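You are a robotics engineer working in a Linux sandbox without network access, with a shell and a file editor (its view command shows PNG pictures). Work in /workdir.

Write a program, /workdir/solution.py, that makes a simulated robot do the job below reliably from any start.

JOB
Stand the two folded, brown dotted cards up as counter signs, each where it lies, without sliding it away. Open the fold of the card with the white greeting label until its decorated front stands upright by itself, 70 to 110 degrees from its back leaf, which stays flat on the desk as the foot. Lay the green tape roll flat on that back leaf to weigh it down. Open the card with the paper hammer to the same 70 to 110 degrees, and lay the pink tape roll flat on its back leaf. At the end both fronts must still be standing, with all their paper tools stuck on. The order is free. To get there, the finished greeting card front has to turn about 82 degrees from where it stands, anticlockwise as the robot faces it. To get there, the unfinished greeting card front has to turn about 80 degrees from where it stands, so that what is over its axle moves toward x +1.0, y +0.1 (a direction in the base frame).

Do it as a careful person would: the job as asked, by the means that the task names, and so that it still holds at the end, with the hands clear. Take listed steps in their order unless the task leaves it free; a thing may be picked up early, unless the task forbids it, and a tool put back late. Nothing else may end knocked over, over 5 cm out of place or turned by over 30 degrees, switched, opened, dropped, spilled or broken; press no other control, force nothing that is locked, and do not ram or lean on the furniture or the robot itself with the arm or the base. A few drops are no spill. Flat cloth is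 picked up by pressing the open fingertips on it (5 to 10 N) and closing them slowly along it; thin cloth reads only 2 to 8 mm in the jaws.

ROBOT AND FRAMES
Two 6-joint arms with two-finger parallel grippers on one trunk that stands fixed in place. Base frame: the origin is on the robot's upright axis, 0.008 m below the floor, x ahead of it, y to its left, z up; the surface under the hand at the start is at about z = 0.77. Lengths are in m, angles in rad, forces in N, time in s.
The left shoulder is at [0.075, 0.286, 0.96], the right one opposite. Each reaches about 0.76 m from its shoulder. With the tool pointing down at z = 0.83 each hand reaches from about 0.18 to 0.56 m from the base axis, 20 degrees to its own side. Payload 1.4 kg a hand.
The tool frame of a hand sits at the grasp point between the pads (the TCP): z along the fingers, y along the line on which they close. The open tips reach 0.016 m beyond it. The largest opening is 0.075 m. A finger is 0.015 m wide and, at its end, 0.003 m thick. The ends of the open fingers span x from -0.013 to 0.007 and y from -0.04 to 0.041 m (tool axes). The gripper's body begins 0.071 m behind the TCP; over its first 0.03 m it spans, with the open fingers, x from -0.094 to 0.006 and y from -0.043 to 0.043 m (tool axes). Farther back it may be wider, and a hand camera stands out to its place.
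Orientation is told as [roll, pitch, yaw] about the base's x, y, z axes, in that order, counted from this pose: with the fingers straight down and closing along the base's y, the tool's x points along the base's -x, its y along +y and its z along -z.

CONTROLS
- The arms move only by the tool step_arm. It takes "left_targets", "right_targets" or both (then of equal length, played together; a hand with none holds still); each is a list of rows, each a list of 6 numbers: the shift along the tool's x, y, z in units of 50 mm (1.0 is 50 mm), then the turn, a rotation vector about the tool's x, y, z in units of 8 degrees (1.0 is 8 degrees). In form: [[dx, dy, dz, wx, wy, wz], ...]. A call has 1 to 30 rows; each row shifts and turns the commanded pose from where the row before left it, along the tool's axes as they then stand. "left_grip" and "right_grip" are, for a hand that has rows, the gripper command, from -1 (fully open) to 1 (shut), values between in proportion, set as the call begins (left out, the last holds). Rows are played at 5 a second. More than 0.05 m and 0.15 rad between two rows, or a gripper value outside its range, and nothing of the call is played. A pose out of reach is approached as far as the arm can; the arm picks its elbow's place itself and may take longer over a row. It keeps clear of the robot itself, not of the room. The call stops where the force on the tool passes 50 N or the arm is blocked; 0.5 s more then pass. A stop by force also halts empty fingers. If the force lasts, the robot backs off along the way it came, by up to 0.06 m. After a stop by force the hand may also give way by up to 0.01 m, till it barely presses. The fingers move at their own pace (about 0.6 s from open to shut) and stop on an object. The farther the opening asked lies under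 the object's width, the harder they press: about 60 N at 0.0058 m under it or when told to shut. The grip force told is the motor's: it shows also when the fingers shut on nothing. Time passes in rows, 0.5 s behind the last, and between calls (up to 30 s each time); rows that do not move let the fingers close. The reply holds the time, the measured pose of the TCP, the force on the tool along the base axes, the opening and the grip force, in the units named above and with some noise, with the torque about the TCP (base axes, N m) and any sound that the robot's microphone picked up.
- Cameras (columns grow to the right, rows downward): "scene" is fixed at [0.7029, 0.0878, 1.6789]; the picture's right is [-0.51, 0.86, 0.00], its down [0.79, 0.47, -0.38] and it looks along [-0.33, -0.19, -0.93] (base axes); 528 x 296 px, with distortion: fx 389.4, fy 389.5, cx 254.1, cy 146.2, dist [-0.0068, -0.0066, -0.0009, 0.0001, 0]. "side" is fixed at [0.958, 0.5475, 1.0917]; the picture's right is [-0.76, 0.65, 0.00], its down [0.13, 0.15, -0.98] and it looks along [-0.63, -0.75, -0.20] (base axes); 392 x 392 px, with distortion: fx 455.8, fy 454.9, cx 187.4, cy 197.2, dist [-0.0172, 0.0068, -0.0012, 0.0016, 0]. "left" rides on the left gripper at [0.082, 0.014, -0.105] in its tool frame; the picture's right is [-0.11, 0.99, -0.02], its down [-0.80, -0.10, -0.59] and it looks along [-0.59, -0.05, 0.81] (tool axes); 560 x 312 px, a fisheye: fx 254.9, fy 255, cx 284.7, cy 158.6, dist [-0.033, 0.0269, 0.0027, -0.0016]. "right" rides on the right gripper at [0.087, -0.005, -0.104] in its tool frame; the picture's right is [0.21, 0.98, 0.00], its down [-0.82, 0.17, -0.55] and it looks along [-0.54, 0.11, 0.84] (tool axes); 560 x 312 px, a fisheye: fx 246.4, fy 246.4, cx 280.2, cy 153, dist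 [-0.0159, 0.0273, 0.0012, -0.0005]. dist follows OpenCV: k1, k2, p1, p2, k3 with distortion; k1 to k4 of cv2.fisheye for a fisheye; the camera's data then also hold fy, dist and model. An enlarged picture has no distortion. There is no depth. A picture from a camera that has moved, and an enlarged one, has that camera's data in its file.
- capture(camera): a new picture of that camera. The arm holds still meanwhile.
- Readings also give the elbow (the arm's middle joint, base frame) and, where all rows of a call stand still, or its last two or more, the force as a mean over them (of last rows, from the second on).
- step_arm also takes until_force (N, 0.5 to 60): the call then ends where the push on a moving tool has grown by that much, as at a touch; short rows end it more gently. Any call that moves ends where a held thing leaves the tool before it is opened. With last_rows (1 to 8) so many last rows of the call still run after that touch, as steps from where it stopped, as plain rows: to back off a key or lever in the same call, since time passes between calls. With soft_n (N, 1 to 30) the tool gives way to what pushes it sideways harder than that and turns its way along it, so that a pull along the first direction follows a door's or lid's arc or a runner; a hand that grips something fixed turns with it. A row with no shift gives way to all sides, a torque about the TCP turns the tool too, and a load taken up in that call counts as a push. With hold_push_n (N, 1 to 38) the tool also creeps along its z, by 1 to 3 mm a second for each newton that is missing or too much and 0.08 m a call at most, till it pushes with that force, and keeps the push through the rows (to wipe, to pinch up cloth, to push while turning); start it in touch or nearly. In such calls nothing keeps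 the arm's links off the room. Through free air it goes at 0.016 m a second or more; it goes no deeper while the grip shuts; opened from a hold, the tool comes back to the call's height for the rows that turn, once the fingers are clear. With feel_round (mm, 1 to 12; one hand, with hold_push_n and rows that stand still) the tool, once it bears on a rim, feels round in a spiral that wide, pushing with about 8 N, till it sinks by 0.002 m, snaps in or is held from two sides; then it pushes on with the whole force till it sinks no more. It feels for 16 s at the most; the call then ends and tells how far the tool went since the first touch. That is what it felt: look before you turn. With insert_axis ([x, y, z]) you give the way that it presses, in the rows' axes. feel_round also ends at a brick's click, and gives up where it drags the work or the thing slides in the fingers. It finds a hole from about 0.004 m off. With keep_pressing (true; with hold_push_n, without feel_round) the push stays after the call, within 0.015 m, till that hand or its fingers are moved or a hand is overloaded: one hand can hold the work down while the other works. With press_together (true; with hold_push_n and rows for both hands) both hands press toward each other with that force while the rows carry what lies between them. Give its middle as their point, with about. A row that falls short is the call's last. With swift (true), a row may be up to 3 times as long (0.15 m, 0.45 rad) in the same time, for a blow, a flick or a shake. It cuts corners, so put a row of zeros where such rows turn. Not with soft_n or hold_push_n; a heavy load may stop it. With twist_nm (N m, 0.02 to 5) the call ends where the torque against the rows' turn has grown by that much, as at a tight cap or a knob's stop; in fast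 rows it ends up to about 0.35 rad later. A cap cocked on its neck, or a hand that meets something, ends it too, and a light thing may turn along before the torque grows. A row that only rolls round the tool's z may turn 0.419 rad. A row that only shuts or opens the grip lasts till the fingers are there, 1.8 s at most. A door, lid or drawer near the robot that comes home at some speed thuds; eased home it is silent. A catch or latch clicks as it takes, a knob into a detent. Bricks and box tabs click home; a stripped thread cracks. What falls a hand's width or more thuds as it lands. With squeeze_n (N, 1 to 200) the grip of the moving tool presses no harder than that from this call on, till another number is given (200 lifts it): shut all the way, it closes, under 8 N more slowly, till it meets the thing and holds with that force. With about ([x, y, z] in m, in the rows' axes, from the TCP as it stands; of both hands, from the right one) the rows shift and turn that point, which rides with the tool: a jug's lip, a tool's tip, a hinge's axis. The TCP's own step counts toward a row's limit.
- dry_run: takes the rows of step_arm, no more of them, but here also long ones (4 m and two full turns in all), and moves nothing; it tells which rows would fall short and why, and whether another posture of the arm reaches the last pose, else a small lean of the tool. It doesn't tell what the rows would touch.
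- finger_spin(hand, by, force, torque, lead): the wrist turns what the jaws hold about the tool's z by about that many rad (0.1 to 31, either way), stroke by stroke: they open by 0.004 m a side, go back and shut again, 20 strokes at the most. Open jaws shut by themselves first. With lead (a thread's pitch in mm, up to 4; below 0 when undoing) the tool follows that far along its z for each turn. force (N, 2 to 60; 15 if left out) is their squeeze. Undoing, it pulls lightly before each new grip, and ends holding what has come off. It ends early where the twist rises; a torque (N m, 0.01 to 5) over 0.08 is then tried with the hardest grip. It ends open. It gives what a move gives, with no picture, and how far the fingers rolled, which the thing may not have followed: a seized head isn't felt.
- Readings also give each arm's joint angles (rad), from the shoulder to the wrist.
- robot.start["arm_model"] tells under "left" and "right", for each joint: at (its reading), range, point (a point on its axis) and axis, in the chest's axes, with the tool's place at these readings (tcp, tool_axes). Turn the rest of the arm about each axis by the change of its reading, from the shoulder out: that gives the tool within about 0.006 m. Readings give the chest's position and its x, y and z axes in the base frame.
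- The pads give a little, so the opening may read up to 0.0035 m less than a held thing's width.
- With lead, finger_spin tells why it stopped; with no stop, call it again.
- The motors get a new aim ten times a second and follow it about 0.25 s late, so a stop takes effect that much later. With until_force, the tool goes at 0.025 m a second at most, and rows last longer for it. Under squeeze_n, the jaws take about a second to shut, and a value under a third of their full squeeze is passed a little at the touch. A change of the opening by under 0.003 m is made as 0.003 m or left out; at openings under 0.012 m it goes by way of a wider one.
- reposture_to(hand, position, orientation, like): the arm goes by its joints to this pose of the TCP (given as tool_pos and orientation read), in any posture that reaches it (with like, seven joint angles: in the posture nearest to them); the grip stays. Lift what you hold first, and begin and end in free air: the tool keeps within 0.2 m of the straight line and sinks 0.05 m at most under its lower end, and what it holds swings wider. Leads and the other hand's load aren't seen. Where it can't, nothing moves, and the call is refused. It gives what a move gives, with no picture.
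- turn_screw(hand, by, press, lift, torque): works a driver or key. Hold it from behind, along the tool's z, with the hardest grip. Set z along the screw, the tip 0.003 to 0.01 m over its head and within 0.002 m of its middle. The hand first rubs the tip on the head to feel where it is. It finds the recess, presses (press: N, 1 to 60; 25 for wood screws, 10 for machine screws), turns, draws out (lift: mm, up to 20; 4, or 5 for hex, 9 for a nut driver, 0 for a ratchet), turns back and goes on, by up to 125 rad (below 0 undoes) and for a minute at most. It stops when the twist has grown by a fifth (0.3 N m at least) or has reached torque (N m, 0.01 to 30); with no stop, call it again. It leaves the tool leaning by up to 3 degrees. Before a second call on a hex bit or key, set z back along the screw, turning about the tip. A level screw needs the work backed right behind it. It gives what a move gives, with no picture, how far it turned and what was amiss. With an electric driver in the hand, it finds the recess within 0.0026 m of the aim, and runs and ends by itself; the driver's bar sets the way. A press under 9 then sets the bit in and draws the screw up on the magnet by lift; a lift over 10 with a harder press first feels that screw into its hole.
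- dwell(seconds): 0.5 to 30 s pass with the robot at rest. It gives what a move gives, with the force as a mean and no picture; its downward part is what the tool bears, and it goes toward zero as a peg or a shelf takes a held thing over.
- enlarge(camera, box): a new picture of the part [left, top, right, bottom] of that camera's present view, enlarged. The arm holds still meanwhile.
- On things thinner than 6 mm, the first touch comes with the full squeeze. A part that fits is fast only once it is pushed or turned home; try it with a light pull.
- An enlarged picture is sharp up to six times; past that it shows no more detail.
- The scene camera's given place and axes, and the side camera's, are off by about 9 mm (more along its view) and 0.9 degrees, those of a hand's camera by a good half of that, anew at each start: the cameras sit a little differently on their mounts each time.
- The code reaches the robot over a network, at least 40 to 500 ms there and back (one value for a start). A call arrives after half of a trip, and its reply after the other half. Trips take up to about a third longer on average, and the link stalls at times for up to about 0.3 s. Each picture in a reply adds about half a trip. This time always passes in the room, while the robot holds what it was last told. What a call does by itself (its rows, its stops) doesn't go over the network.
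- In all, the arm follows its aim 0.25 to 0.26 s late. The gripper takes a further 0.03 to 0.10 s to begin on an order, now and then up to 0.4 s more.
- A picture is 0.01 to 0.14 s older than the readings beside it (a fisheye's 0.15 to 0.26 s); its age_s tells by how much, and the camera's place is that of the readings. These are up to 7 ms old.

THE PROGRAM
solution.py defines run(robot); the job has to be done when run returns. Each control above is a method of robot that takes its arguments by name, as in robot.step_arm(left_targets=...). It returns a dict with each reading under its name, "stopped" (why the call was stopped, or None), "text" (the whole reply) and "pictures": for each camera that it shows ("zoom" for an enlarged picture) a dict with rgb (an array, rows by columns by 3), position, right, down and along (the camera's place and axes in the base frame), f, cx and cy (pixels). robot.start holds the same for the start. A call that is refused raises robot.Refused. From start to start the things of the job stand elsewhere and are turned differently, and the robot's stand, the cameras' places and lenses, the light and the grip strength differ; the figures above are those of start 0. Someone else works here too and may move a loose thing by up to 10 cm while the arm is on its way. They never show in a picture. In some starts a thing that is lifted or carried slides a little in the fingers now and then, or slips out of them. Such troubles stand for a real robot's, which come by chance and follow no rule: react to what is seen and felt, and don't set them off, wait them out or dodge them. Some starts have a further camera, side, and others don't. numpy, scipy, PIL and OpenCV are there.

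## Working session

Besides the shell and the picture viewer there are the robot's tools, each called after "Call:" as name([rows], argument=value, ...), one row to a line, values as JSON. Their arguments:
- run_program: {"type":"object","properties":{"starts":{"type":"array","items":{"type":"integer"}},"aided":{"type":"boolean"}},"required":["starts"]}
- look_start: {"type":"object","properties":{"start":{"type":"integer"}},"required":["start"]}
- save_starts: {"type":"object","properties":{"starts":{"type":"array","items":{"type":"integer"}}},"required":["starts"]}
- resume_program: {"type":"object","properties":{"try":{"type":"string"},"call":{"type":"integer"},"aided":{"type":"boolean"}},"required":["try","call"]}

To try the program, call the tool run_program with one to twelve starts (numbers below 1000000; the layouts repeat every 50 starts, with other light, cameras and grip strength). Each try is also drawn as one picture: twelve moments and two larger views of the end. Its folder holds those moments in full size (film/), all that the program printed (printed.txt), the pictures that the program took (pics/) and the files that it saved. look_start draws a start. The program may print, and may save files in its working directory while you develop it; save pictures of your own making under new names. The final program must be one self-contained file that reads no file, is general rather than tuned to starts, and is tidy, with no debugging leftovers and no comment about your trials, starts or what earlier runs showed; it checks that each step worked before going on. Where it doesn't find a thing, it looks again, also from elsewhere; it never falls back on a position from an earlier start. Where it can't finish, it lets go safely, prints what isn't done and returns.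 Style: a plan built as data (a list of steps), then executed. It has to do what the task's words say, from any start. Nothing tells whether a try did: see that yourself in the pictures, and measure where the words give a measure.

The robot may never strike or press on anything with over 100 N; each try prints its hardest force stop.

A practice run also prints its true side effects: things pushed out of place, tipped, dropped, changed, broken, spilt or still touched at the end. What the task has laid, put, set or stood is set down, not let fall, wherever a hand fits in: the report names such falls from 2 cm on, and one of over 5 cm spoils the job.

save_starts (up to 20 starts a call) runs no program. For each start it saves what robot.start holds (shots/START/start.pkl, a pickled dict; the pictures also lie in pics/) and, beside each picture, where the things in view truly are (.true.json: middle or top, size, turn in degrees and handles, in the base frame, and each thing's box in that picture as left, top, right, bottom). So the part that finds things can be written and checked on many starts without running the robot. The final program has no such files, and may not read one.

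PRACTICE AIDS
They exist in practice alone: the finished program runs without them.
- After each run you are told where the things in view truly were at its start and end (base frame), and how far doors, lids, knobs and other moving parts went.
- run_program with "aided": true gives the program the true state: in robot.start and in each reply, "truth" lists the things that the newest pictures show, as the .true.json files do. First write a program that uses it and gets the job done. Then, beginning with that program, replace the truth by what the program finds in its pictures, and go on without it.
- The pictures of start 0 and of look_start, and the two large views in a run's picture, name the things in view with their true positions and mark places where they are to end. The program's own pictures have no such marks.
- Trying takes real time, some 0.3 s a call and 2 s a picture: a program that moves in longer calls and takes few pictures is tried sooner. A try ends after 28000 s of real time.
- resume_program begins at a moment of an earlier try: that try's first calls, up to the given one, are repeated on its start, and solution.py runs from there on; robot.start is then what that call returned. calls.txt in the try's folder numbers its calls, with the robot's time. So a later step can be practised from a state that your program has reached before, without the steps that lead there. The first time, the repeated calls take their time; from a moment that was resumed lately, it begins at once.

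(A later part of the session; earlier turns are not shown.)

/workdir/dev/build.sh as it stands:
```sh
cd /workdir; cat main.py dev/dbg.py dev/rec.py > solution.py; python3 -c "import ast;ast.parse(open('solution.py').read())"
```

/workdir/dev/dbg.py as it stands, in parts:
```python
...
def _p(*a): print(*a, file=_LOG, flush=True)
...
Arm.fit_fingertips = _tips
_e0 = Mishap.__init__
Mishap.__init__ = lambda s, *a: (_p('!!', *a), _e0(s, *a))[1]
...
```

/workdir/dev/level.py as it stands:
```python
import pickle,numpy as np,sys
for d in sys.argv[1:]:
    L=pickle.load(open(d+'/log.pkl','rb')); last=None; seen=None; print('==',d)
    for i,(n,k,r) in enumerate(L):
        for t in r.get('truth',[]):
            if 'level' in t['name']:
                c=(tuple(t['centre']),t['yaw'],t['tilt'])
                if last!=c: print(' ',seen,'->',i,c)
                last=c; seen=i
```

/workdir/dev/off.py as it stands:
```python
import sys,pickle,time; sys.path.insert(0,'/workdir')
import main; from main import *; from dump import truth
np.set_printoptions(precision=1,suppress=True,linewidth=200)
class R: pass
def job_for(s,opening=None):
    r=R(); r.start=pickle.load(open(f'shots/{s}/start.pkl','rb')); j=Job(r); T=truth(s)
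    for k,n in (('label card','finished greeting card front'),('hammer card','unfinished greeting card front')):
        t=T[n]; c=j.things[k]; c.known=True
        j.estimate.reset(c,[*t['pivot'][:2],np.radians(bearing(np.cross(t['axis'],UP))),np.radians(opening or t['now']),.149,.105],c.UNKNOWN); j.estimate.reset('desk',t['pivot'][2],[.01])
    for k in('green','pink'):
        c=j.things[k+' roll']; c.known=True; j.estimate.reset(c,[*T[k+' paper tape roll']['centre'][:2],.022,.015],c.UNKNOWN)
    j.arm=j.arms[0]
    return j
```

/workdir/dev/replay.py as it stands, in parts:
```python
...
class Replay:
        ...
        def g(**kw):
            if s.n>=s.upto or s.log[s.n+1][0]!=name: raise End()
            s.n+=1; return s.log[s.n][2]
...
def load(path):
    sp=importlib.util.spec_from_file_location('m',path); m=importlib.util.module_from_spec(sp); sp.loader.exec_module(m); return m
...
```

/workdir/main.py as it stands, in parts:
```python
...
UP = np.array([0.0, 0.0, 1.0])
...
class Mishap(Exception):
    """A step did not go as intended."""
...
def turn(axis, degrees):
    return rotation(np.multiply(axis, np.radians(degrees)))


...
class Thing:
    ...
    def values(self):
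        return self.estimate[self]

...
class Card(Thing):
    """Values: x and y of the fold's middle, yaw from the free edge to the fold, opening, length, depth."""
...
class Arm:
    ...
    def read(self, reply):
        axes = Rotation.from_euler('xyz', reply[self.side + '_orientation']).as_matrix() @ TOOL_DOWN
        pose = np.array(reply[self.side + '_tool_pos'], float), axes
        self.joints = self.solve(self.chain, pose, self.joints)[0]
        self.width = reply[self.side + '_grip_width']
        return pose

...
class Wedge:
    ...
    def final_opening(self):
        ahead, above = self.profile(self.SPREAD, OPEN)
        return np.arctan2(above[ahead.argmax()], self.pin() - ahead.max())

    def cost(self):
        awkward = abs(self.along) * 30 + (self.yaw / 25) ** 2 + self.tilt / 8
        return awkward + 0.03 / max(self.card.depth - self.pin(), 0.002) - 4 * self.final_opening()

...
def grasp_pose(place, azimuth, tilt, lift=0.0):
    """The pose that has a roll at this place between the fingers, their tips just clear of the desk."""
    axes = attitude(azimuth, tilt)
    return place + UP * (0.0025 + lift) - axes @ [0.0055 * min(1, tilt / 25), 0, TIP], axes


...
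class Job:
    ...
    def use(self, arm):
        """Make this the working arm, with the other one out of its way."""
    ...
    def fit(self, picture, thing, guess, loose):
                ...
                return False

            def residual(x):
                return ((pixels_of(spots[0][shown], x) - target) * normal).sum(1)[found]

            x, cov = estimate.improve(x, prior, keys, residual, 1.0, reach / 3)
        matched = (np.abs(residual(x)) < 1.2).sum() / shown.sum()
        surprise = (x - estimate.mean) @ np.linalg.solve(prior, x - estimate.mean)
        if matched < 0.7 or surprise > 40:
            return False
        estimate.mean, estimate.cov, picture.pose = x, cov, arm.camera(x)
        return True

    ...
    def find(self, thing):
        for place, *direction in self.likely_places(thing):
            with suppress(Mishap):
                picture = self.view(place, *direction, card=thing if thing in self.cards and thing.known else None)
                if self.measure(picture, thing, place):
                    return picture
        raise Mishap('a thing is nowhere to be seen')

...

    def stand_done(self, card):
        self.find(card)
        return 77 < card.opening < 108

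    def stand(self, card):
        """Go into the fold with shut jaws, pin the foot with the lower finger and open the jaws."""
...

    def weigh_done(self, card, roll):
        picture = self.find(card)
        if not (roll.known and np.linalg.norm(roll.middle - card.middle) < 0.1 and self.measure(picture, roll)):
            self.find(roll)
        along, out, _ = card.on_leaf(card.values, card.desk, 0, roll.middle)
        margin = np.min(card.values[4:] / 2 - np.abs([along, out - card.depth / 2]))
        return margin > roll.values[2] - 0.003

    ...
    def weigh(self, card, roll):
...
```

```bash
cd /workdir && python3 - <<'E'
s=open('main.py').read()
def rep(a,b):
    global s
    assert s.count(a)==1,(s.count(a),a); s=s.replace(a,b)
rep('if matched < 0.7 or surprise > 40:','if matched < 0.7 + surprise / 200 or surprise > 40:')
rep('''    def stand_done(self, card):
        self.find(card)
''','''    def stand_done(self, card):
        self.use(self.arms[0])
        self.find(card)
''')
rep('''    def weigh_done(self, card, roll):
''','''    def weigh_done(self, card, roll):
        self.use(self.arms[0])
''')
rep('UP * (0.0025 + lift) - axes','UP * (0.0035 + lift) - axes')
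open('main.py','w').write(s)
E
cat > dev/cover3.py <<'E'
exec(open('/workdir/dev/off.py').read())
from multiprocessing import Pool
class Stop(Exception): pass
def one(a):
    yaw,mid=a; j=job_for(5); L,H=j.things['label card'],j.things['hammer card']; m=(L.middle+H.middle)/2; d=yaw-L.yaw; Rz=turn(UP,d)[:2,:2]
    for t in j.things.values():
        i=j.estimate.index[t]; j.estimate.mean[i[:2]]=Rz@(t.values[:2]-m[:2])+mid
        if t in j.cards: j.estimate.mean[i[2]]+=np.radians(d)
    out=[]; j.use=lambda arm: setattr(j,'arm',arm); ca=j.choose_arm
    def c2(f):
        w,=ca(f); out.append('%s(%.0f,%d,%d)%.0f'%(j.arm.side[0],w.along*1000,w.yaw,w.tilt,np.degrees(w.final_opening()))); j.estimate.mean[j.estimate.index[w.card][3]]=w.final_opening(); raise Stop
    j.choose_arm=c2
    for c in(H,H,L,L):
        try: j.stand(c)
        except Stop: pass
        except Mishap: out.append('--')
    j.transfer=lambda roll,az,plan,pf,card=None: out.append('%s%s%d'%(j.arm.side[0],'' if card else '>',plan[0]))
    for c,r in((L,'green'),(H,'pink')):
        try: j.weigh(c,j.things[r+' roll'])
        except Mishap: out.append('--')
    return '%d %s %s'%(yaw,mid,' '.join(out))
cv2.setNumThreads(1)
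with Pool(2) as P:
    for r in P.imap(one,eval(sys.argv[1])): print(r,flush=True)
E
OMP_NUM_THREADS=1 timeout 560 python3 dev/cover3.py "list(product((78,94),((.52,.1),(.58,.1),(.63,.1),(.63,.04),(.52,-.1),(.63,-.1))))+list(product((38,52),((.57,-.05),(.68,-.05),(.57,-.22),(.67,-.2))))+list(product((110,128),((.56,.1),(.56,0),(.6,.15))))"
```

```text
78 (0.52, 0.1) r(0,0,49)55 r(0,0,49)90 r(0,0,57)52 r(0,-20,49)90 r45 r40
78 (0.58, 0.1) r(0,0,49)55 r(0,0,49)90 r(0,-10,57)52 r(0,-10,57)90 r49 r40
78 (0.63, 0.1) r(0,0,49)55 r(0,10,49)90 r(25,-20,57)51 r(50,-20,53)78 l49 r40
78 (0.63, 0.04) r(0,0,49)55 r(0,0,49)90 r(0,-20,57)51 r(0,-20,49)76 r49 r40
78 (0.52, -0.1) r(0,0,49)55 r(0,0,49)90 r(0,0,57)52 r(0,0,49)90 r40 r40
78 (0.63, -0.1) r(0,0,49)55 r(0,0,49)90 r(0,-10,57)52 r(0,-20,49)90 r40 r40
94 (0.52, 0.1) r(0,0,49)55 r(0,0,49)90 r(0,0,57)52 r(0,-20,49)90 r45 r40
94 (0.58, 0.1) r(0,0,49)55 r(0,0,49)90 r(0,-20,57)51 r(50,-20,49)90 r49 r40
94 (0.63, 0.1) r(0,0,49)55 r(0,0,49)90 r(50,-20,57)51 r(50,-30,57)90 r49 r49
94 (0.63, 0.04) r(0,0,49)55 r(0,0,49)90 r(25,-20,57)51 r(50,-20,53)90 r49 r45
94 (0.52, -0.1) r(0,0,49)55 r(0,0,49)90 r(0,0,57)52 r(0,0,49)90 l45 r40
94 (0.63, -0.1) r(0,0,49)55 r(0,0,49)90 r(0,-20,57)51 r(0,-20,49)90 r40 r40
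38 (0.57, -0.05) r(0,0,49)55 r(0,0,49)90 r(0,0,57)52 r(0,0,49)90 r40 r40
38 (0.68, -0.05) r(0,0,57)55 r(0,10,49)90 r(0,-10,57)52 l(50,-40,53)90 l49 r40
38 (0.57, -0.22) r(0,0,49)55 r(0,0,49)90 r(0,0,57)52 r(0,0,49)90 r40 r40
38 (0.67, -0.2) r(0,0,49)55 r(0,0,49)90 r(0,0,57)52 r(0,-10,49)90 r49 r40
52 (0.57, -0.05) r(0,0,49)55 r(0,0,49)90 r(0,0,57)52 r(0,0,49)90 r40 r40
52 (0.68, -0.05) r(0,0,49)55 r(0,0,49)90 r(0,-20,57)51 r(50,0,57)90 l49 r40
52 (0.57, -0.22) r(0,0,49)55 r(0,0,49)90 r(0,0,57)52 r(0,0,49)90 r40 r40
52 (0.67, -0.2) r(0,0,49)55 r(0,0,49)90 r(0,0,57)52 r(0,-20,49)90 r49 r40
110 (0.56, 0.1) r(0,0,49)55 r(0,0,49)90 r(0,-20,57)51 r(0,-30,53)90 r45 r40
110 (0.56, 0) r(0,0,49)55 r(0,0,49)90 r(0,-20,57)51 r(0,-20,49)90 r40 r40
110 (0.6, 0.15) r(0,0,49)55 r(0,-10,57)90 r(50,-30,57)49 r(50,-30,57)90 r49 r49
128 (0.56, 0.1) r(0,0,49)55 r(0,-10,49)90 r(25,-30,57)49 r(25,-30,49)90 r45 r49
128 (0.56, 0) r(0,0,49)55 r(0,0,49)90 r(0,-30,57)49 r(0,-30,49)90 r40 r40
128 (0.6, 0.15) r(0,0,57)55 l(25,-30,53)90 r(50,-40,57)47 r(50,-40,49)84 r49 l49
```

```bash
cd /workdir && sed -i 's/0.002) - 4 \* self.final_opening()/0.002) - 8 * self.final_opening()/' main.py && python3 - <<'E'
s=open('dev/dbg.py').read()
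s=s.replace('_e0 = Mishap.__init__','''_k0 = Card.label_contrast
def _contrast(self, picture):
    c = _k0(self, picture); _p('  contrast %.2f yaw %.0f' % (c, self.yaw)); return c
Card.label_contrast = _contrast
_e0 = Mishap.__init__''')
open('dev/dbg.py','w').write(s)
E
cp main.py dev/main_v5.py; sh dev/build.sh; cat > dev/sum.sh <<'E'
# compact summary of aided runs
for d in "$@"; do echo "== $d $(grep -h contrast $d/dbg.txt | tr -d '\n') $(python3 dev/drift.py $d | grep total | tr -d '\n')"; python3 dev/drift.py $d | grep -E "T[0-9]"; python3 dev/level.py $d | grep -vE "None|=="; grep -hE "False|\['[^]]*,[^]]*\]|\['0\.7|!!" $d/dbg.txt | cut -c1-190; done
E
```

```text
(no output)
```

Call:
run_program(starts=[51,58,14,15,66,17], aided=true)

```text
start 51: the program ran to its end; ended at 246 s after 130 calls; force stops 0; side effects: none; picture: runs/016_start51/film.png
truly, at the start (base frame, m): finished greeting card front middle [0.682, -0.009, 0.763], turned to 7.8 degrees (shut 0.0, open 120.0); green paper tape roll middle [0.475, 0.205, 0.763], turned -129.0 degrees; finished greeting card middle [0.681, -0.009, 0.756], turned -43.0 degrees; unfinished greeting card front middle [0.603, -0.201, 0.765], turned to 10.0 degrees (shut 0.0, open 120.0); pink paper tape roll middle [0.314, 0.066, 0.763], turned -128.0 degrees; unfinished greeting card middle [0.603, -0.2, 0.756], turned -120.0 degrees; happy birthday stamp block middle [0.304, -0.393, 0.769], turned -141.0 degrees; happy birthday cling stamp middle [0.304, -0.393, 0.758], turned -141.0 degrees; paper spirit level middle [0.534, -0.133, 0.756], turned -119.0 degrees; narrow white card scrap middle [0.225, -0.393, 0.755], turned -126.0 degrees; blue paper pliers middle [0.566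, -0.234, 0.769], turned -120.0 degrees; small dotted offcut middle [0.422, -0.414, 0.755], turned -96.0 degrees; bone folder middle [0.505, -0.369, 0.758], turned -176.0 degrees; red paper screwdriver middle [0.595, -0.194, 0.768], turned -120.0 degrees; grey paper spanner middle [0.608, -0.151, 0.77], turned -120.0 degrees; upper brown offcut middle [0.419, -0.466, 0.768], turned -89.0 degrees
truly, at the end (base frame, m): finished greeting card front middle [0.724, 0.031, 0.808], turned to 91.1 degrees (shut 0.0, open 120.0); green paper tape roll middle [0.677, -0.012, 0.763], turned -150.0 degrees; finished greeting card middle [0.687, -0.008, 0.756], turned -43.0 degrees; unfinished greeting card front middle [0.651, -0.227, 0.808], turned to 85.7 degrees (shut 0.0, open 120.0); pink paper tape roll middle [0.605, -0.203, 0.763], turned 145.0 degrees; unfinished greeting card middle [0.609, -0.202, 0.756], turned -121.0 degrees; copper ink pad lid middle [0.208, -0.533, 0.77], turned to -0.0 degrees (shut 0.0, open 178.0); glue stick cap middle [0.157, -0.646, 0.83], turned -129.0 degrees; copper ink pad middle [0.208, -0.534, 0.762], turned -129.0 degrees; happy birthday stamp block middle [0.304, -0.393, 0.769], turned -141.0 degrees; narrow white card scrap middle [0.225, -0.393, 0.755], turned -126.0 degrees; happy birthday cling stamp middle [0.304, -0.393, 0.758], turned -141.0 degrees; glue stick middle [0.157, -0.646, 0.795], turned -129.0 degrees; double-sided tape roll middle [0.399, -0.49, 0.761], turned -154.0 degrees; upper brown offcut middle [0.419, -0.466, 0.768], turned -89.0 degrees; lower brown offcut middle [0.427, -0.492, 0.767], turned -75.0 degrees
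truly, parts that move: finished greeting card front turns from 0 (shut) to 120 (open) degrees: 7.8 at the start, 7.8 to 93.3 on the way, 91.1 at the end; unfinished greeting card front turns from 0 (shut) to 120 (open) degrees: 10 at the start, 10 to 88.5 on the way, 85.7 at the end; circle punch lever turns from 0 (shut) to 18 (open) degrees: -0 at the start, -0 to -0 on the way, -0 at the end; copper ink pad lid turns from 0 (shut) to 178 (open) degrees: -0 at the start, -0 to -0 on the way, -0 at the end

start 58: the program ran to its end; ended at 240 s after 130 calls; force stops 0; side effects: none; picture: runs/016_start58/film.png
truly, at the start (base frame, m): finished greeting card front middle [0.57, 0.113, 0.766], turned to 7.8 degrees (shut 0.0, open 120.0); green paper tape roll middle [0.308, 0.097, 0.765], turned 169.0 degrees; finished greeting card middle [0.57, 0.113, 0.758], turned 1.0 degrees; unfinished greeting card front middle [0.648, -0.079, 0.768], turned to 10.0 degrees (shut 0.0, open 120.0); pink paper tape roll middle [0.245, -0.124, 0.765], turned 19.0 degrees; unfinished greeting card middle [0.647, -0.079, 0.758], turned -76.0 degrees; circle punch lever middle [0.472, 0.535, 0.802], turned to -0.0 degrees (shut 0.0, open 18.0); circle punch middle [0.473, 0.535, 0.776], turned -85.0 degrees; white tag scrap middle [0.472, 0.432, 0.758], turned -106.0 degrees; tag hole punch lever middle [0.463, 0.625, 0.802], turned to -0.0 degrees (shut 0.0, open 18.0); paper spirit level middle [0.55, -0.079, 0.758], turned -74.0 degrees; tag hole punch middle [0.464, 0.625, 0.776], turned -85.0 degrees; long-nosed paper pliers middle [0.517, 0.11, 0.767], turned 1.0 degrees; grey paper spanner middle [0.617, -0.04, 0.773], turned -76.0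 degrees; red paper screwdriver middle [0.637, -0.08, 0.771], turned -76.0 degrees; paper clamp middle [0.562, 0.099, 0.769], turned 1.0 degrees
truly, at the end (base frame, m): 
truly, parts that move: finished greeting card front turns from 0 (shut) to 120 (open) degrees: 7.8 at the start, 7.7 to 93.6 on the way, 93.3 at the end; unfinished greeting card front turns from 0 (shut) to 120 (open) degrees: 10 at the start, 10 to 92.5 on the way, 91.6 at the end; circle punch lever turns from 0 (shut) to 18 (open) degrees: -0 at the start, -0 to -0 on the way, -0 at the end; tag hole punch lever turns from 0 (shut) to 18 (open) degrees: -0 at the start, -0 to -0 on the way, -0 at the end; press crank turns from 0 (shut) to 360 (open) degrees: 0 at the start, 0 to 0 on the way, 0 at the end

start 14: the program ran to its end; ended at 243 s after 128 calls; force stops 0; side effects: none; picture: runs/016_start14/film.png
truly, at the start (base frame, m): finished greeting card front middle [0.544, 0.078, 0.76], turned to 7.8 degrees (shut 0.0, open 120.0); green paper tape roll middle [0.334, 0.157, 0.76], turned -107.0 degrees; finished greeting card middle [0.544, 0.077, 0.752], turned -3.0 degrees; unfinished greeting card front middle [0.607, -0.12, 0.762], turned to 10.0 degrees (shut 0.0, open 120.0); pink paper tape roll middle [0.278, -0.135, 0.76], turned 135.0 degrees; unfinished greeting card middle [0.606, -0.12, 0.753], turned -80.0 degrees; circle punch lever middle [0.479, 0.506, 0.796], turned to -0.0 degrees (shut 0.0, open 18.0); paper spirit level middle [0.511, -0.112, 0.753], turned -79.0 degrees; circle punch middle [0.48, 0.506, 0.77], turned -89.0 degrees; tag hole punch lever middle [0.477, 0.596, 0.796], turned to -0.0 degrees (shut 0.0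, open 18.0); white tag scrap middle [0.507, 0.413, 0.752], turned -141.0 degrees; tag hole punch middle [0.478, 0.596, 0.77], turned -89.0 degrees; long-nosed paper pliers middle [0.492, 0.078, 0.761], turned -3.0 degrees; grey paper spanner middle [0.579, -0.078, 0.767], turned -80.0 degrees; red paper screwdriver middle [0.597, -0.12, 0.765], turned -80.0 degrees; paper clamp middle [0.536, 0.064, 0.763], turned -3.0 degrees
truly, at the end (base frame, m): finished greeting card front middle [0.543, 0.131, 0.805], turned to 92.5 degrees (shut 0.0, open 120.0); green paper tape roll middle [0.541, 0.07, 0.76], turned -94.0 degrees; finished greeting card middle [0.542, 0.076, 0.752], turned -2.0 degrees; unfinished greeting card front middle [0.663, -0.109, 0.805], turned to 92.1 degrees (shut 0.0, open 120.0); pink paper tape roll middle [0.609, -0.119, 0.76], turned 78.0 degrees; unfinished greeting card middle [0.609, -0.119, 0.753], turned -80.0 degrees; circle punch lever middle [0.479, 0.506, 0.796], turned to -0.0 degrees (shut 0.0, open 18.0); narrow white card scrap middle [0.44, -0.51, 0.752], turned -86.0 degrees; circle punch middle [0.48, 0.506, 0.77], turned -89.0 degrees; tag hole punch middle [0.478, 0.596, 0.77], turned -89.0 degrees; white tag scrap middle [0.507, 0.413, 0.752], turned -141.0 degrees; happy birthday stamp block middle [0.536, -0.487, 0.766], turned -72.0 degrees; copper ink pad lid middle [0.516, -0.628, 0.767], turned to -0.0 degrees (shut 0.0, open 178.0); happy birthday cling stamp middle [0.536, -0.487, 0.755], turned -72.0 degrees; copper ink pad middle [0.517, -0.628, 0.759], turned -89.0 degrees; wide white card scrap middle [0.455, -0.75, 0.752], turned -93.0 degrees
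truly, parts that move: finished greeting card front turns from 0 (shut) to 120 (open) degrees: 7.8 at the start, 7.8 to 92.8 on the way, 92.5 at the end; unfinished greeting card front turns from 0 (shut) to 120 (open) degrees: 10 at the start, 10 to 92.3 on the way, 92.1 at the end; circle punch lever turns from 0 (shut) to 18 (open) degrees: -0 at the start, -0 to -0 on the way, -0 at the end; tag hole punch lever turns from 0 (shut) to 18 (open) degrees: -0 at the start, -0 to -0 on the way, -0 at the end; copper ink pad lid turns from 0 (shut) to 178 (open) degrees: -0 at the start, -0 to -0 on the way, -0 at the end

start 15: the program ran to its end; ended at 258 s after 129 calls; force stops 0; side effects: none; picture: runs/016_start15/film.png
truly, at the start (base frame, m): finished greeting card front middle [0.495, 0.112, 0.777], turned to 7.8 degrees (shut 0.0, open 120.0); green paper tape roll middle [0.366, 0.169, 0.777], turned -152.0 degrees; finished greeting card middle [0.495, 0.111, 0.769], turned 0.0 degrees; unfinished greeting card front middle [0.568, -0.082, 0.779], turned to 10.0 degrees (shut 0.0, open 120.0); pink paper tape roll middle [0.319, 0.004, 0.777], turned -149.0 degrees; unfinished greeting card middle [0.568, -0.082, 0.77], turned -77.0 degrees; paper spirit level middle [0.471, -0.08, 0.77], turned -76.0 degrees; long-nosed paper pliers middle [0.442, 0.109, 0.778], turned 0.0 degrees; grey paper spanner middle [0.538, -0.042, 0.784], turned -77.0 degrees; red paper screwdriver middle [0.558, -0.083, 0.782], turned -77.0 degrees; glued greeting label middle [0.489, 0.127, 0.775], turned 18.0 degrees; paper clamp middle [0.487, 0.097, 0.78], turned 0.0 degrees; blue paper pliers middle [0.564, -0.132, 0.783], turned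 -77.0 degrees; paper hammer middle [0.558, -0.038, 0.78], turned -77.0 degrees; glued yellow paper screwdriver middle [0.53, 0.124, 0.776], turned 0.0 degrees; white tag scrap middle [0.37, 0.402, 0.769], turned -96.0 degrees
truly, at the end (base frame, m): finished greeting card front middle [0.494, 0.166, 0.822], turned to 92.4 degrees (shut 0.0, open 120.0); green paper tape roll middle [0.497, 0.108, 0.777], turned -104.0 degrees; finished greeting card middle [0.495, 0.111, 0.769], turned 0.0 degrees; unfinished greeting card front middle [0.622, -0.069, 0.822], turned to 92.1 degrees (shut 0.0, open 120.0); pink paper tape roll middle [0.566, -0.082, 0.777], turned 174.0 degrees; unfinished greeting card middle [0.568, -0.081, 0.77], turned -77.0 degrees; circle punch lever middle [0.382, 0.513, 0.813], turned to -0.0 degrees (shut 0.0, open 18.0); circle punch middle [0.383, 0.513, 0.787], turned -96.0 degrees; white tag scrap middle [0.37, 0.402, 0.769], turned -96.0 degrees; tag hole punch lever middle [0.399, 0.625, 0.813], turned to -0.0 degrees (shut 0.0, open 18.0); narrow white card scrap middle [0.423, -0.481, 0.769], turned -83.0 degrees; tag hole punch middle [0.4, 0.625, 0.787], turned -86.0 degrees; happy birthday stamp block middle [0.487, -0.466, 0.783], turned -92.0 degrees; happy birthday cling stamp middle [0.487, -0.466, 0.772], turned -92.0 degrees; press crank middle [0.577, 0.438, 0.884], turned to 0.0 degrees (shut 0.0, open 360.0); copper ink pad lid middle [0.506, -0.595, 0.784], turned to -0.0 degrees (shut 0.0, open 178.0)
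truly, parts that move: finished greeting card front turns from 0 (shut) to 120 (open) degrees: 7.8 at the start, 7.8 to 92.6 on the way, 92.4 at the end; unfinished greeting card front turns from 0 (shut) to 120 (open) degrees: 10 at the start, 10 to 92.3 on the way, 92.1 at the end; circle punch lever turns from 0 (shut) to 18 (open) degrees: -0 at the start, -0 to -0 on the way, -0 at the end; tag hole punch lever turns from 0 (shut) to 18 (open) degrees: -0 at the start, -0 to -0 on the way, -0 at the end; press crank turns from 0 (shut) to 360 (open) degrees: 0 at the start, 0 to 0 on the way, 0 at the end; copper ink pad lid turns from 0 (shut) to 178 (open) degrees: -0 at the start, -0 to -0 on the way, -0 at the end

start 66: the program ran to its end; ended at 350 s after 170 calls; force stops 0; side effects: none; picture: runs/016_start66/film.png
truly, at the start (base frame, m): finished greeting card front middle [0.594, 0.089, 0.763], turned to 7.8 degrees (shut 0.0, open 120.0); green paper tape roll middle [0.437, -0.019, 0.762], turned 23.0 degrees; finished greeting card middle [0.594, 0.089, 0.755], turned -8.0 degrees; unfinished greeting card front middle [0.638, -0.113, 0.765], turned to 10.0 degrees (shut 0.0, open 120.0); pink paper tape roll middle [0.282, -0.093, 0.762], turned 147.0 degrees; unfinished greeting card middle [0.637, -0.113, 0.755], turned -86.0 degrees; paper spirit level middle [0.542, -0.097, 0.755], turned -84.0 degrees; white tag scrap middle [0.502, 0.417, 0.755], turned -78.0 degrees; circle punch lever middle [0.569, 0.522, 0.799], turned to -0.0 degrees (shut 0.0, open 18.0); grey paper spanner middle [0.614, -0.07, 0.77], turned -86.0 degrees; red paper screwdriver middle [0.627, -0.113, 0.768], turned -86.0 degrees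; long-nosed paper pliers middle [0.541, 0.095, 0.764], turned -8.0 degrees; blue paper pliers middle [0.626, -0.162, 0.769], turned -86.0 degrees; circle punch middle [0.57, 0.522, 0.773], turned -94.0 degrees; paper clamp middle [0.584, 0.076, 0.766], turned -8.0 degrees; paper hammer middle [0.634, -0.068, 0.765], turned -86.0 degrees
truly, at the end (base frame, m): 
truly, parts that move: finished greeting card front turns from 0 (shut) to 120 (open) degrees: 7.8 at the start, 7.8 to 85.4 on the way, 84.6 at the end; unfinished greeting card front turns from 0 (shut) to 120 (open) degrees: 10 at the start, 10 to 93.7 on the way, 93.5 at the end; circle punch lever turns from 0 (shut) to 18 (open) degrees: -0 at the start, -0 to -0 on the way, -0 at the end; tag hole punch lever turns from 0 (shut) to 18 (open) degrees: -0 at the start, -0 to -0 on the way, -0 at the end
stand label card - a thing is not where it was
weigh label card green roll - a thing is not where it was

start 17: the program ran to its end; ended at 264 s after 129 calls; force stops 0; side effects: none; picture: runs/016_start17/film.png
truly, at the start (base frame, m): finished greeting card front middle [0.541, 0.108, 0.775], turned to 7.8 degrees (shut 0.0, open 120.0); green paper tape roll middle [0.264, 0.028, 0.775], turned 70.0 degrees; finished greeting card middle [0.541, 0.107, 0.768], turned -3.0 degrees; unfinished greeting card front middle [0.605, -0.089, 0.777], turned to 10.0 degrees (shut 0.0, open 120.0); pink paper tape roll middle [0.302, -0.213, 0.775], turned 113.0 degrees; unfinished greeting card middle [0.604, -0.089, 0.768], turned -80.0 degrees; long-nosed paper pliers middle [0.488, 0.108, 0.777], turned -3.0 degrees; paper spirit level middle [0.508, -0.082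, 0.768], turned -78.0 degrees; paper clamp middle [0.532, 0.094, 0.778], turned -3.0 degrees; glued greeting label middle [0.536, 0.123, 0.774], turned 15.0 degrees; glued yellow paper screwdriver middle [0.577, 0.119, 0.775], turned -3.0 degrees; red paper screwdriver middle [0.594, -0.09, 0.781], turned -80.0 degrees; grey paper spanner middle [0.577, -0.048, 0.782], turned -80.0 degrees; blue paper pliers middle [0.598, -0.139, 0.781], turned -80.0 degrees; red paper pliers middle [0.592, 0.092, 0.778], turned -3.0 degrees; paper hammer middle [0.597, -0.045, 0.778], turned -80.0 degrees
truly, at the end (base frame, m): 
truly, parts that move: finished greeting card front turns from 0 (shut) to 120 (open) degrees: 7.8 at the start, 7.8 to 91 on the way, 90.6 at the end; unfinished greeting card front turns from 0 (shut) to 120 (open) degrees: 10 at the start, 9.9 to 90.6 on the way, 89.8 at the end; circle punch lever turns from 0 (shut) to 18 (open) degrees: -0 at the start, -0 to -0 on the way, -0 at the end; tag hole punch lever turns from 0 (shut) to 18 (open) degrees: -0 at the start, -0 to -0 on the way, -0 at the end
```

```bash
cd /workdir; sh dev/sum.sh runs/016*; grep -E "choose stand|see label|tips|park" runs/016_start66/dbg.txt | cut -c1-170; python3 dev/drift.py runs/016_start66; for s in 58 66 17; do grep "see.*roll" runs/016_start$s/dbg.txt | tail -2 | cut -c1-130; done
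```

```text
== runs/016_start14   contrast 1.52 yaw 8  contrast 3.01 yaw 85   total hammer 3 mm 0.0 deg open 92.1  total label 4 mm 1.2 deg open 92.5
== runs/016_start15   contrast 1.48 yaw 12  contrast 2.81 yaw 90   total hammer 2 mm 0.1 deg open 92.1  total label 0 mm -0.6 deg open 92.4
== runs/016_start17   contrast 1.54 yaw 8  contrast 3.02 yaw 85   total hammer 1 mm 0.0 deg open 89.8  total label 0 mm 0.0 deg open 90.6
== runs/016_start51   contrast 1.48 yaw -26  contrast 2.72 yaw 51   total hammer 6 mm -0.5 deg open 85.7  total label 6 mm -0.8 deg open 91.1
  #7 see hammer card True ['x86', 'x90', '0.78/78/5'] xy [ 649.9 -225.4] yaw -29.7 open 6.9 size [149.4 103.3] | true [ 648. -227.  756.] yaw -30.2 open 10.0 desk 765.9
== runs/016_start58   contrast 1.48 yaw 15  contrast 2.97 yaw 92   total hammer 2 mm 0.0 deg open 91.6  total label 2 mm 0.6 deg open 93.3
== runs/016_start66   contrast 2.72 yaw 80  contrast 1.50 yaw 2   total hammer 4 mm 0.0 deg open 93.5  total label 23 mm 5.7 deg open 84.6
  #3 see label card True ['0.46/78/1', '0.46/79/1', '0.96/90/10'] xy [609.8 143.8] yaw 79.7 open 3.6 size [151.4 103.5] | true [601. 141. 755.] yaw 82.0 open 7.8 desk 786.2
  #7 see label card True ['0.62/71/16', '0.79/84/15'] xy [610.2 138.2] yaw 84.0 open -3.4 size [155.6 103.3] | true [601. 141. 755.] yaw 82.0 open 7.8 desk 771.2
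  #11 see label card True ['0.79/90/56', '0.94/90/4'] xy [600.5 148.8] yaw 86.0 open 3.8 size [155.9 103.1] | true [601. 141. 755.] yaw 82.0 open 7.8 desk 765.5
  #15 see label card True ['0.76/98/2'] xy [600.9 137.1] yaw 83.4 open 4.0 size [154.7 101.9] | true [601. 141. 755.] yaw 82.0 open 7.8 desk 765.6
  #52 see label card True ['0.60/72/27', '0.71/77/3', '0.64/72/28', '0.81/72/6'] xy [592.1 136.3] yaw 84.0 open 1.3 size [154.9 102.2] | true [601. 141. 755.] yaw 82.0 open 7.8 desk 760.0
  #68 see label card True ['0.54/96/15', '0.58/96/7', 'x107', 'x91', 'x93', 'x92', 'x105', 'x90', '0.77/95/32', '0.77/95/6'] xy [600.4 160.3] yaw 89.5 open 10.8 size [155.6 103.3] | true [60
  #72 see label card True ['0.62/78/18', '0.89/76/2'] xy [594.2 146.9] yaw 89.4 open 13.7 size [155.5 103.2] | true [601. 157. 755.] yaw 88.3 open 13.8 desk 760.9
!! a thing is not where it was
  #115 see label card False ['0.64/76/8', '0.69/77/1', 'x77', 'x23', 'x76', 'x65', 'x74', 'x89'] xy [604.7 155.3] yaw 88.7 open 87.2 size [153.6 103.9] | true [605. 162. 755.] yaw 87.7 open 
!! a thing is not where it was
  #123 see label card True ['0.75/101/6'] xy [606.6 155.3] yaw 88.9 open 86.8 size [153.3 104. ] | true [605. 162. 755.] yaw 87.7 open 84.8 desk 764.2
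  #133 see label card True ['0.71/75/9', '0.72/75/2'] xy [607.7 151.7] yaw 88.1 open 82.3 size [153.5 104.2] | true [605. 162. 755.] yaw 87.7 open 84.7 desk 764.3
#0 park cpu 0
  #3 see label card True ['0.46/78/1', '0.46/79/1', '0.96/90/10'] xy [609.8 143.8] yaw 79.7 open 3.6 size [151.4 103.5] | true [601. 141. 755.] yaw 82.0 open 7.8 desk 786
  #7 see label card True ['0.62/71/16', '0.79/84/15'] xy [610.2 138.2] yaw 84.0 open -3.4 size [155.6 103.3] | true [601. 141. 755.] yaw 82.0 open 7.8 desk 771.2
  #11 see label card True ['0.79/90/56', '0.94/90/4'] xy [600.5 148.8] yaw 86.0 open 3.8 size [155.9 103.1] | true [601. 141. 755.] yaw 82.0 open 7.8 desk 765.5
  #15 see label card True ['0.76/98/2'] xy [600.9 137.1] yaw 83.4 open 4.0 size [154.7 101.9] | true [601. 141. 755.] yaw 82.0 open 7.8 desk 765.6
  tips True [ 1.4 -5.8 -3.9] -> [-0.7 -3.2  0.2] off [ 0.  -1.1  0.2 -6.9 -1.5 -3.3]
  choose stand right [(0, 0, 53, 90, 'pin 95.3')] gap 18.6 leeway 0.25 elbow 1.67
  choose stand right [(0, 0, 49, 90, 'pin 53.1')] gap 24.9 leeway 0.26 elbow 1.31
  #52 see label card True ['0.60/72/27', '0.71/77/3', '0.64/72/28', '0.81/72/6'] xy [592.1 136.3] yaw 84.0 open 1.3 size [154.9 102.2] | true [601. 141. 755.] yaw 82.0 op
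  choose stand right [(-0.025, -30, 49, -90, 'pin 117.4')] gap 14.1 leeway 0.21 elbow 1.17
  #56 see label card True ['0.85/54/19'] xy [594.3 136.7] yaw 83.6 open 5.0 size [155.1 103. ] | true [601. 141. 755.] yaw 82.0 open 7.8 desk 760.2
  #58 see label card True ['0.92/50/3'] xy [594.6 136.7] yaw 83.2 open 5.3 size [155.3 103.1] | true [601. 141. 755.] yaw 82.0 open 7.8 desk 760.5
  #60 see label card True ['0.91/46/1'] xy [594.9 136.7] yaw 83.0 open 5.2 size [155.4 103.2] | true [601. 141. 755.] yaw 82.0 open 7.8 desk 760.7
  #68 see label card True ['0.54/96/15', '0.58/96/7', 'x107', 'x91', 'x93', 'x92', 'x105', 'x90', '0.77/95/32', '0.77/95/6'] xy [600.4 160.3] yaw 89.5 open 10.8 size [155
  choose stand right [(0, -30, 57, 90, 'pin 90.0')] gap 12.2 leeway 0.55 elbow 0.58
  #72 see label card True ['0.62/78/18', '0.89/76/2'] xy [594.2 146.9] yaw 89.4 open 13.7 size [155.5 103.2] | true [601. 157. 755.] yaw 88.3 open 13.8 desk 760.9
  #75 see label card True ['0.95/106/9'] xy [599.6 150.2] yaw 89.2 open 13.7 size [155.1 103.6] | true [601. 157. 755.] yaw 88.3 open 13.8 desk 762.8
  choose stand right [(0.025, -20, 57, 90, 'pin 84.1')] gap 12.2 leeway 0.58 elbow 0.61
  #78 see label card True ['0.93/90/6'] xy [598.1 149.4] yaw 89.0 open 13.8 size [154.9 103.5] | true [601. 157. 755.] yaw 88.3 open 13.8 desk 763.5
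  #80 see label card True ['0.91/90/2'] xy [597.5 148.9] yaw 89.1 open 13.8 size [154.8 103.4] | true [601. 157. 755.] yaw 88.3 open 13.8 desk 763.6
  #82 see label card True ['0.93/84/1'] xy [596.9 148.8] yaw 89.0 open 13.8 size [154.8 103.4] | true [601. 157. 755.] yaw 88.3 open 13.8 desk 763.6
  #90 see label card True ['0.98/104/8'] xy [600.7 151.3] yaw 89.4 open 59.9 size [154.2 103.4] | true [603. 160. 755.] yaw 87.7 open 57.8 desk 763.7
  choose stand right [(0.025, -30, 53, 90, 'pin 42.2')] gap 18.6 leeway 0.53 elbow 0.57
  #93 see label card True ['0.83/87/4'] xy [601.9 152. ] yaw 89.6 open 59.3 size [154.  103.5] | true [603. 160. 755.] yaw 87.7 open 57.8 desk 763.6
  #101 see label card True ['0.97/102/2'] xy [603.9 153.5] yaw 88.7 open 87.4 size [153.8 103.7] | true [605. 162. 755.] yaw 87.7 open 84.8 desk 763.8
  #103 see label card True ['0.97/101/2'] xy [603.1 153.8] yaw 88.7 open 87.2 size [153.6 103.8] | true [605. 162. 755.] yaw 87.7 open 84.8 desk 763.8
  #115 see label card False ['0.64/76/8', '0.69/77/1', 'x77', 'x23', 'x76', 'x65', 'x74', 'x89'] xy [604.7 155.3] yaw 88.7 open 87.2 size [153.6 103.9] | true [605. 162. 
  #123 see label card True ['0.75/101/6'] xy [606.6 155.3] yaw 88.9 open 86.8 size [153.3 104. ] | true [605. 162. 755.] yaw 87.7 open 84.8 desk 764.2
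  #133 see label card True ['0.71/75/9', '0.72/75/2'] xy [607.7 151.7] yaw 88.1 open 82.3 size [153.5 104.2] | true [605. 162. 755.] yaw 87.7 open 84.7 desk 764.3
  #140 see label card True ['0.89/101/11'] xy [607.7 155.4] yaw 88.7 open 85.8 size [153.4 104.5] | true [606. 163. 755.] yaw 87.7 open 84.6 desk 764.3
  #165 see label card True ['0.98/104/4'] xy [608.  157.3] yaw 88.9 open 85.9 size [153.  104.4] | true [606. 163. 755.] yaw 87.7 open 84.6 desk 761.5
  #167 see label card True ['0.99/104/1'] xy [607.5 157.6] yaw 88.9 open 85.9 size [152.9 104.4] | true [606. 163. 755.] yaw 87.7 open 84.6 desk 761.5
#169 park cpu 25
== runs/016_start66
h stand #23 10: (0,0|10) (0,1|10) (1,1|33) (2,1|54) (2,1|58)
h stand #39 58: (0,0|58) (0,0|61) (0,0|94) (1,-0|94)
l stand #52 8: (0,0|8) (16,2|14)
l stand #68 14: (0,0|14)
l stand #75 14: (0,0|14) (1,-2|14) (2,-2|34) (4,-4|55) (3,-3|55)
l stand #90 58: (0,0|58) (1,-2|56) (1,-3|58) (3,-5|85) (2,-2|85)
l set_down #116 85: (0,0|85)
l set_down #134 85: (1,-1|85)
h set_down #155 94: (1,-0|94)
  total hammer 4 mm 0.0 deg open 93.5
  total label 23 mm 5.7 deg open 84.6
  #126 see green roll True ['1.00/36/0'] [571.4 113.7  22.1  14.6] | true [571. 110. 766.] tilt 0 desk 757.5
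  #128 see pink roll True ['0.97/36/1'] [647.6 -77.7  22.3  14.8] | true [646. -78. 766.] tilt 0 desk 757.6
  #167 see green roll True ['0.97/36/2'] [597.3  96.4  21.7  15.2] | true [595. 101. 763.] tilt 0 desk 761.4
  #169 see pink roll True ['0.97/36/2'] [ 648.2 -120.    21.6   15.2] | true [ 646. -113.  763.] tilt 0 desk 761.7
  #126 see green roll True ['1.00/36/0'] [544.8  99.4  22.   14.7] | true [543. 102. 775.] tilt 0 desk 767.1
  #128 see pink roll True ['1.00/36/0'] [604.4 -90.7  22.1  14.9] | true [602. -86. 775.] tilt 0 desk 767.1
```

```bash
cd /workdir && sed -n 1,16p runs/016_start66/dbg.txt | cut -c1-190; cat dev/replay.py; python3 - <<'E'
import pickle,cv2,numpy as np
d=pickle.load(open('runs/016_start66/ims.pkl','rb')); out=[]
for k in (3,7,11,15,52,56):
    im=cv2.imdecode(d[k],1); g=np.argwhere((im[...,1].astype(int)-im[...,0]>110)&(im[...,1].astype(int)-im[...,2]>110)); c=(g.min(0)+g.max(0))/2; h=max(np.ptp(g,axis=0))//2+14
    out.append(cv2.resize(cv2.getRectSubPix(im,(2*h,2*h),(c[1],c[0])),(460,460),interpolation=cv2.INTER_CUBIC))
cv2.imwrite('m.png',np.clip(1.4*np.vstack([np.hstack(out[:3]),np.hstack(out[3:])]),0,255).astype(np.uint8))
E
```

```text
#0 park cpu 0
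  #3 see label card True ['0.46/78/1', '0.46/79/1', '0.96/90/10'] xy [609.8 143.8] yaw 79.7 open 3.6 size [151.4 103.5] | true [601. 141. 755.] yaw 82.0 open 7.8 desk 786.2
  contrast 2.72 yaw 80
  #5 see hammer card True ['1.00/94/12'] xy [ 691.2 -118.3] yaw 1.9 open 9.9 size [146.7 104.8] | true [ 689. -110.  755.] yaw 4.0 open 10.0 desk 765.7
  contrast 1.50 yaw 2
#5 calibrate cpu 4
  #7 see label card True ['0.62/71/16', '0.79/84/15'] xy [610.2 138.2] yaw 84.0 open -3.4 size [155.6 103.3] | true [601. 141. 755.] yaw 82.0 open 7.8 desk 771.2
  #9 see hammer card True ['0.99/87/11'] xy [ 691.9 -113.6] yaw 5.9 open 9.6 size [145.1 105. ] | true [ 689. -110.  755.] yaw 4.0 open 10.0 desk 765.0
  #11 see label card True ['0.79/90/56', '0.94/90/4'] xy [600.5 148.8] yaw 86.0 open 3.8 size [155.9 103.1] | true [601. 141. 755.] yaw 82.0 open 7.8 desk 765.5
  #13 see hammer card True ['0.97/100/24'] xy [ 689.1 -119.5] yaw 4.2 open 9.6 size [147.9 107.2] | true [ 689. -110.  755.] yaw 4.0 open 10.0 desk 764.8
  #15 see label card True ['0.76/98/2'] xy [600.9 137.1] yaw 83.4 open 4.0 size [154.7 101.9] | true [601. 141. 755.] yaw 82.0 open 7.8 desk 765.6
  #17 see hammer card True ['0.96/96/7'] xy [ 690.6 -120.8] yaw 3.9 open 9.7 size [148.3 107.5] | true [ 689. -110.  755.] yaw 4.0 open 10.0 desk 763.1
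  tips True [ 1.4 -5.8 -3.9] -> [-0.7 -3.2  0.2] off [ 0.  -1.1  0.2 -6.9 -1.5 -3.3]
  #19 see green roll True ['1.00/36/0'] [441.  -21.7  22.1  15.1] | true [437. -19. 762.] tilt 0 desk 762.4
  #21 see pink roll True ['1.00/36/0'] [287.  -93.3  21.9  15. ] | true [282. -93. 762.] tilt 0 desk 762.3
  #23 see hammer card True ['1.00/92/8'] xy [ 694.1 -118.6] yaw 3.8 open 9.6 size [147.3 106.5] | true [ 689. -110.  755.] yaw 4.0 open 10.0 desk 761.3
import pickle,sys,importlib.util,numpy as np
class End(BaseException): pass
class Replay:
    class Refused(Exception): pass
    def __init__(s,d,upto=10**9):
        s.log=pickle.load(open(d+'/log.pkl','rb')); s.start=s.log[0][2]; s.n=0; s.upto=min(upto,len(s.log)-1)
    def __getattr__(s,name):
        def g(**kw):
            if s.n>=s.upto or s.log[s.n+1][0]!=name: raise End()
            s.n+=1; return s.log[s.n][2]
        return g
def load(path):
    sp=importlib.util.spec_from_file_location('m',path); m=importlib.util.module_from_spec(sp); sp.loader.exec_module(m); return m
def replay(m,d,upto=10**9):
    r=Replay(d,upto); j=m.Job(r)
    try:
        for st in m.PLAN+m.PLAN[1:]: j.carry_out(*st)
    except End: pass
    return j,r
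```

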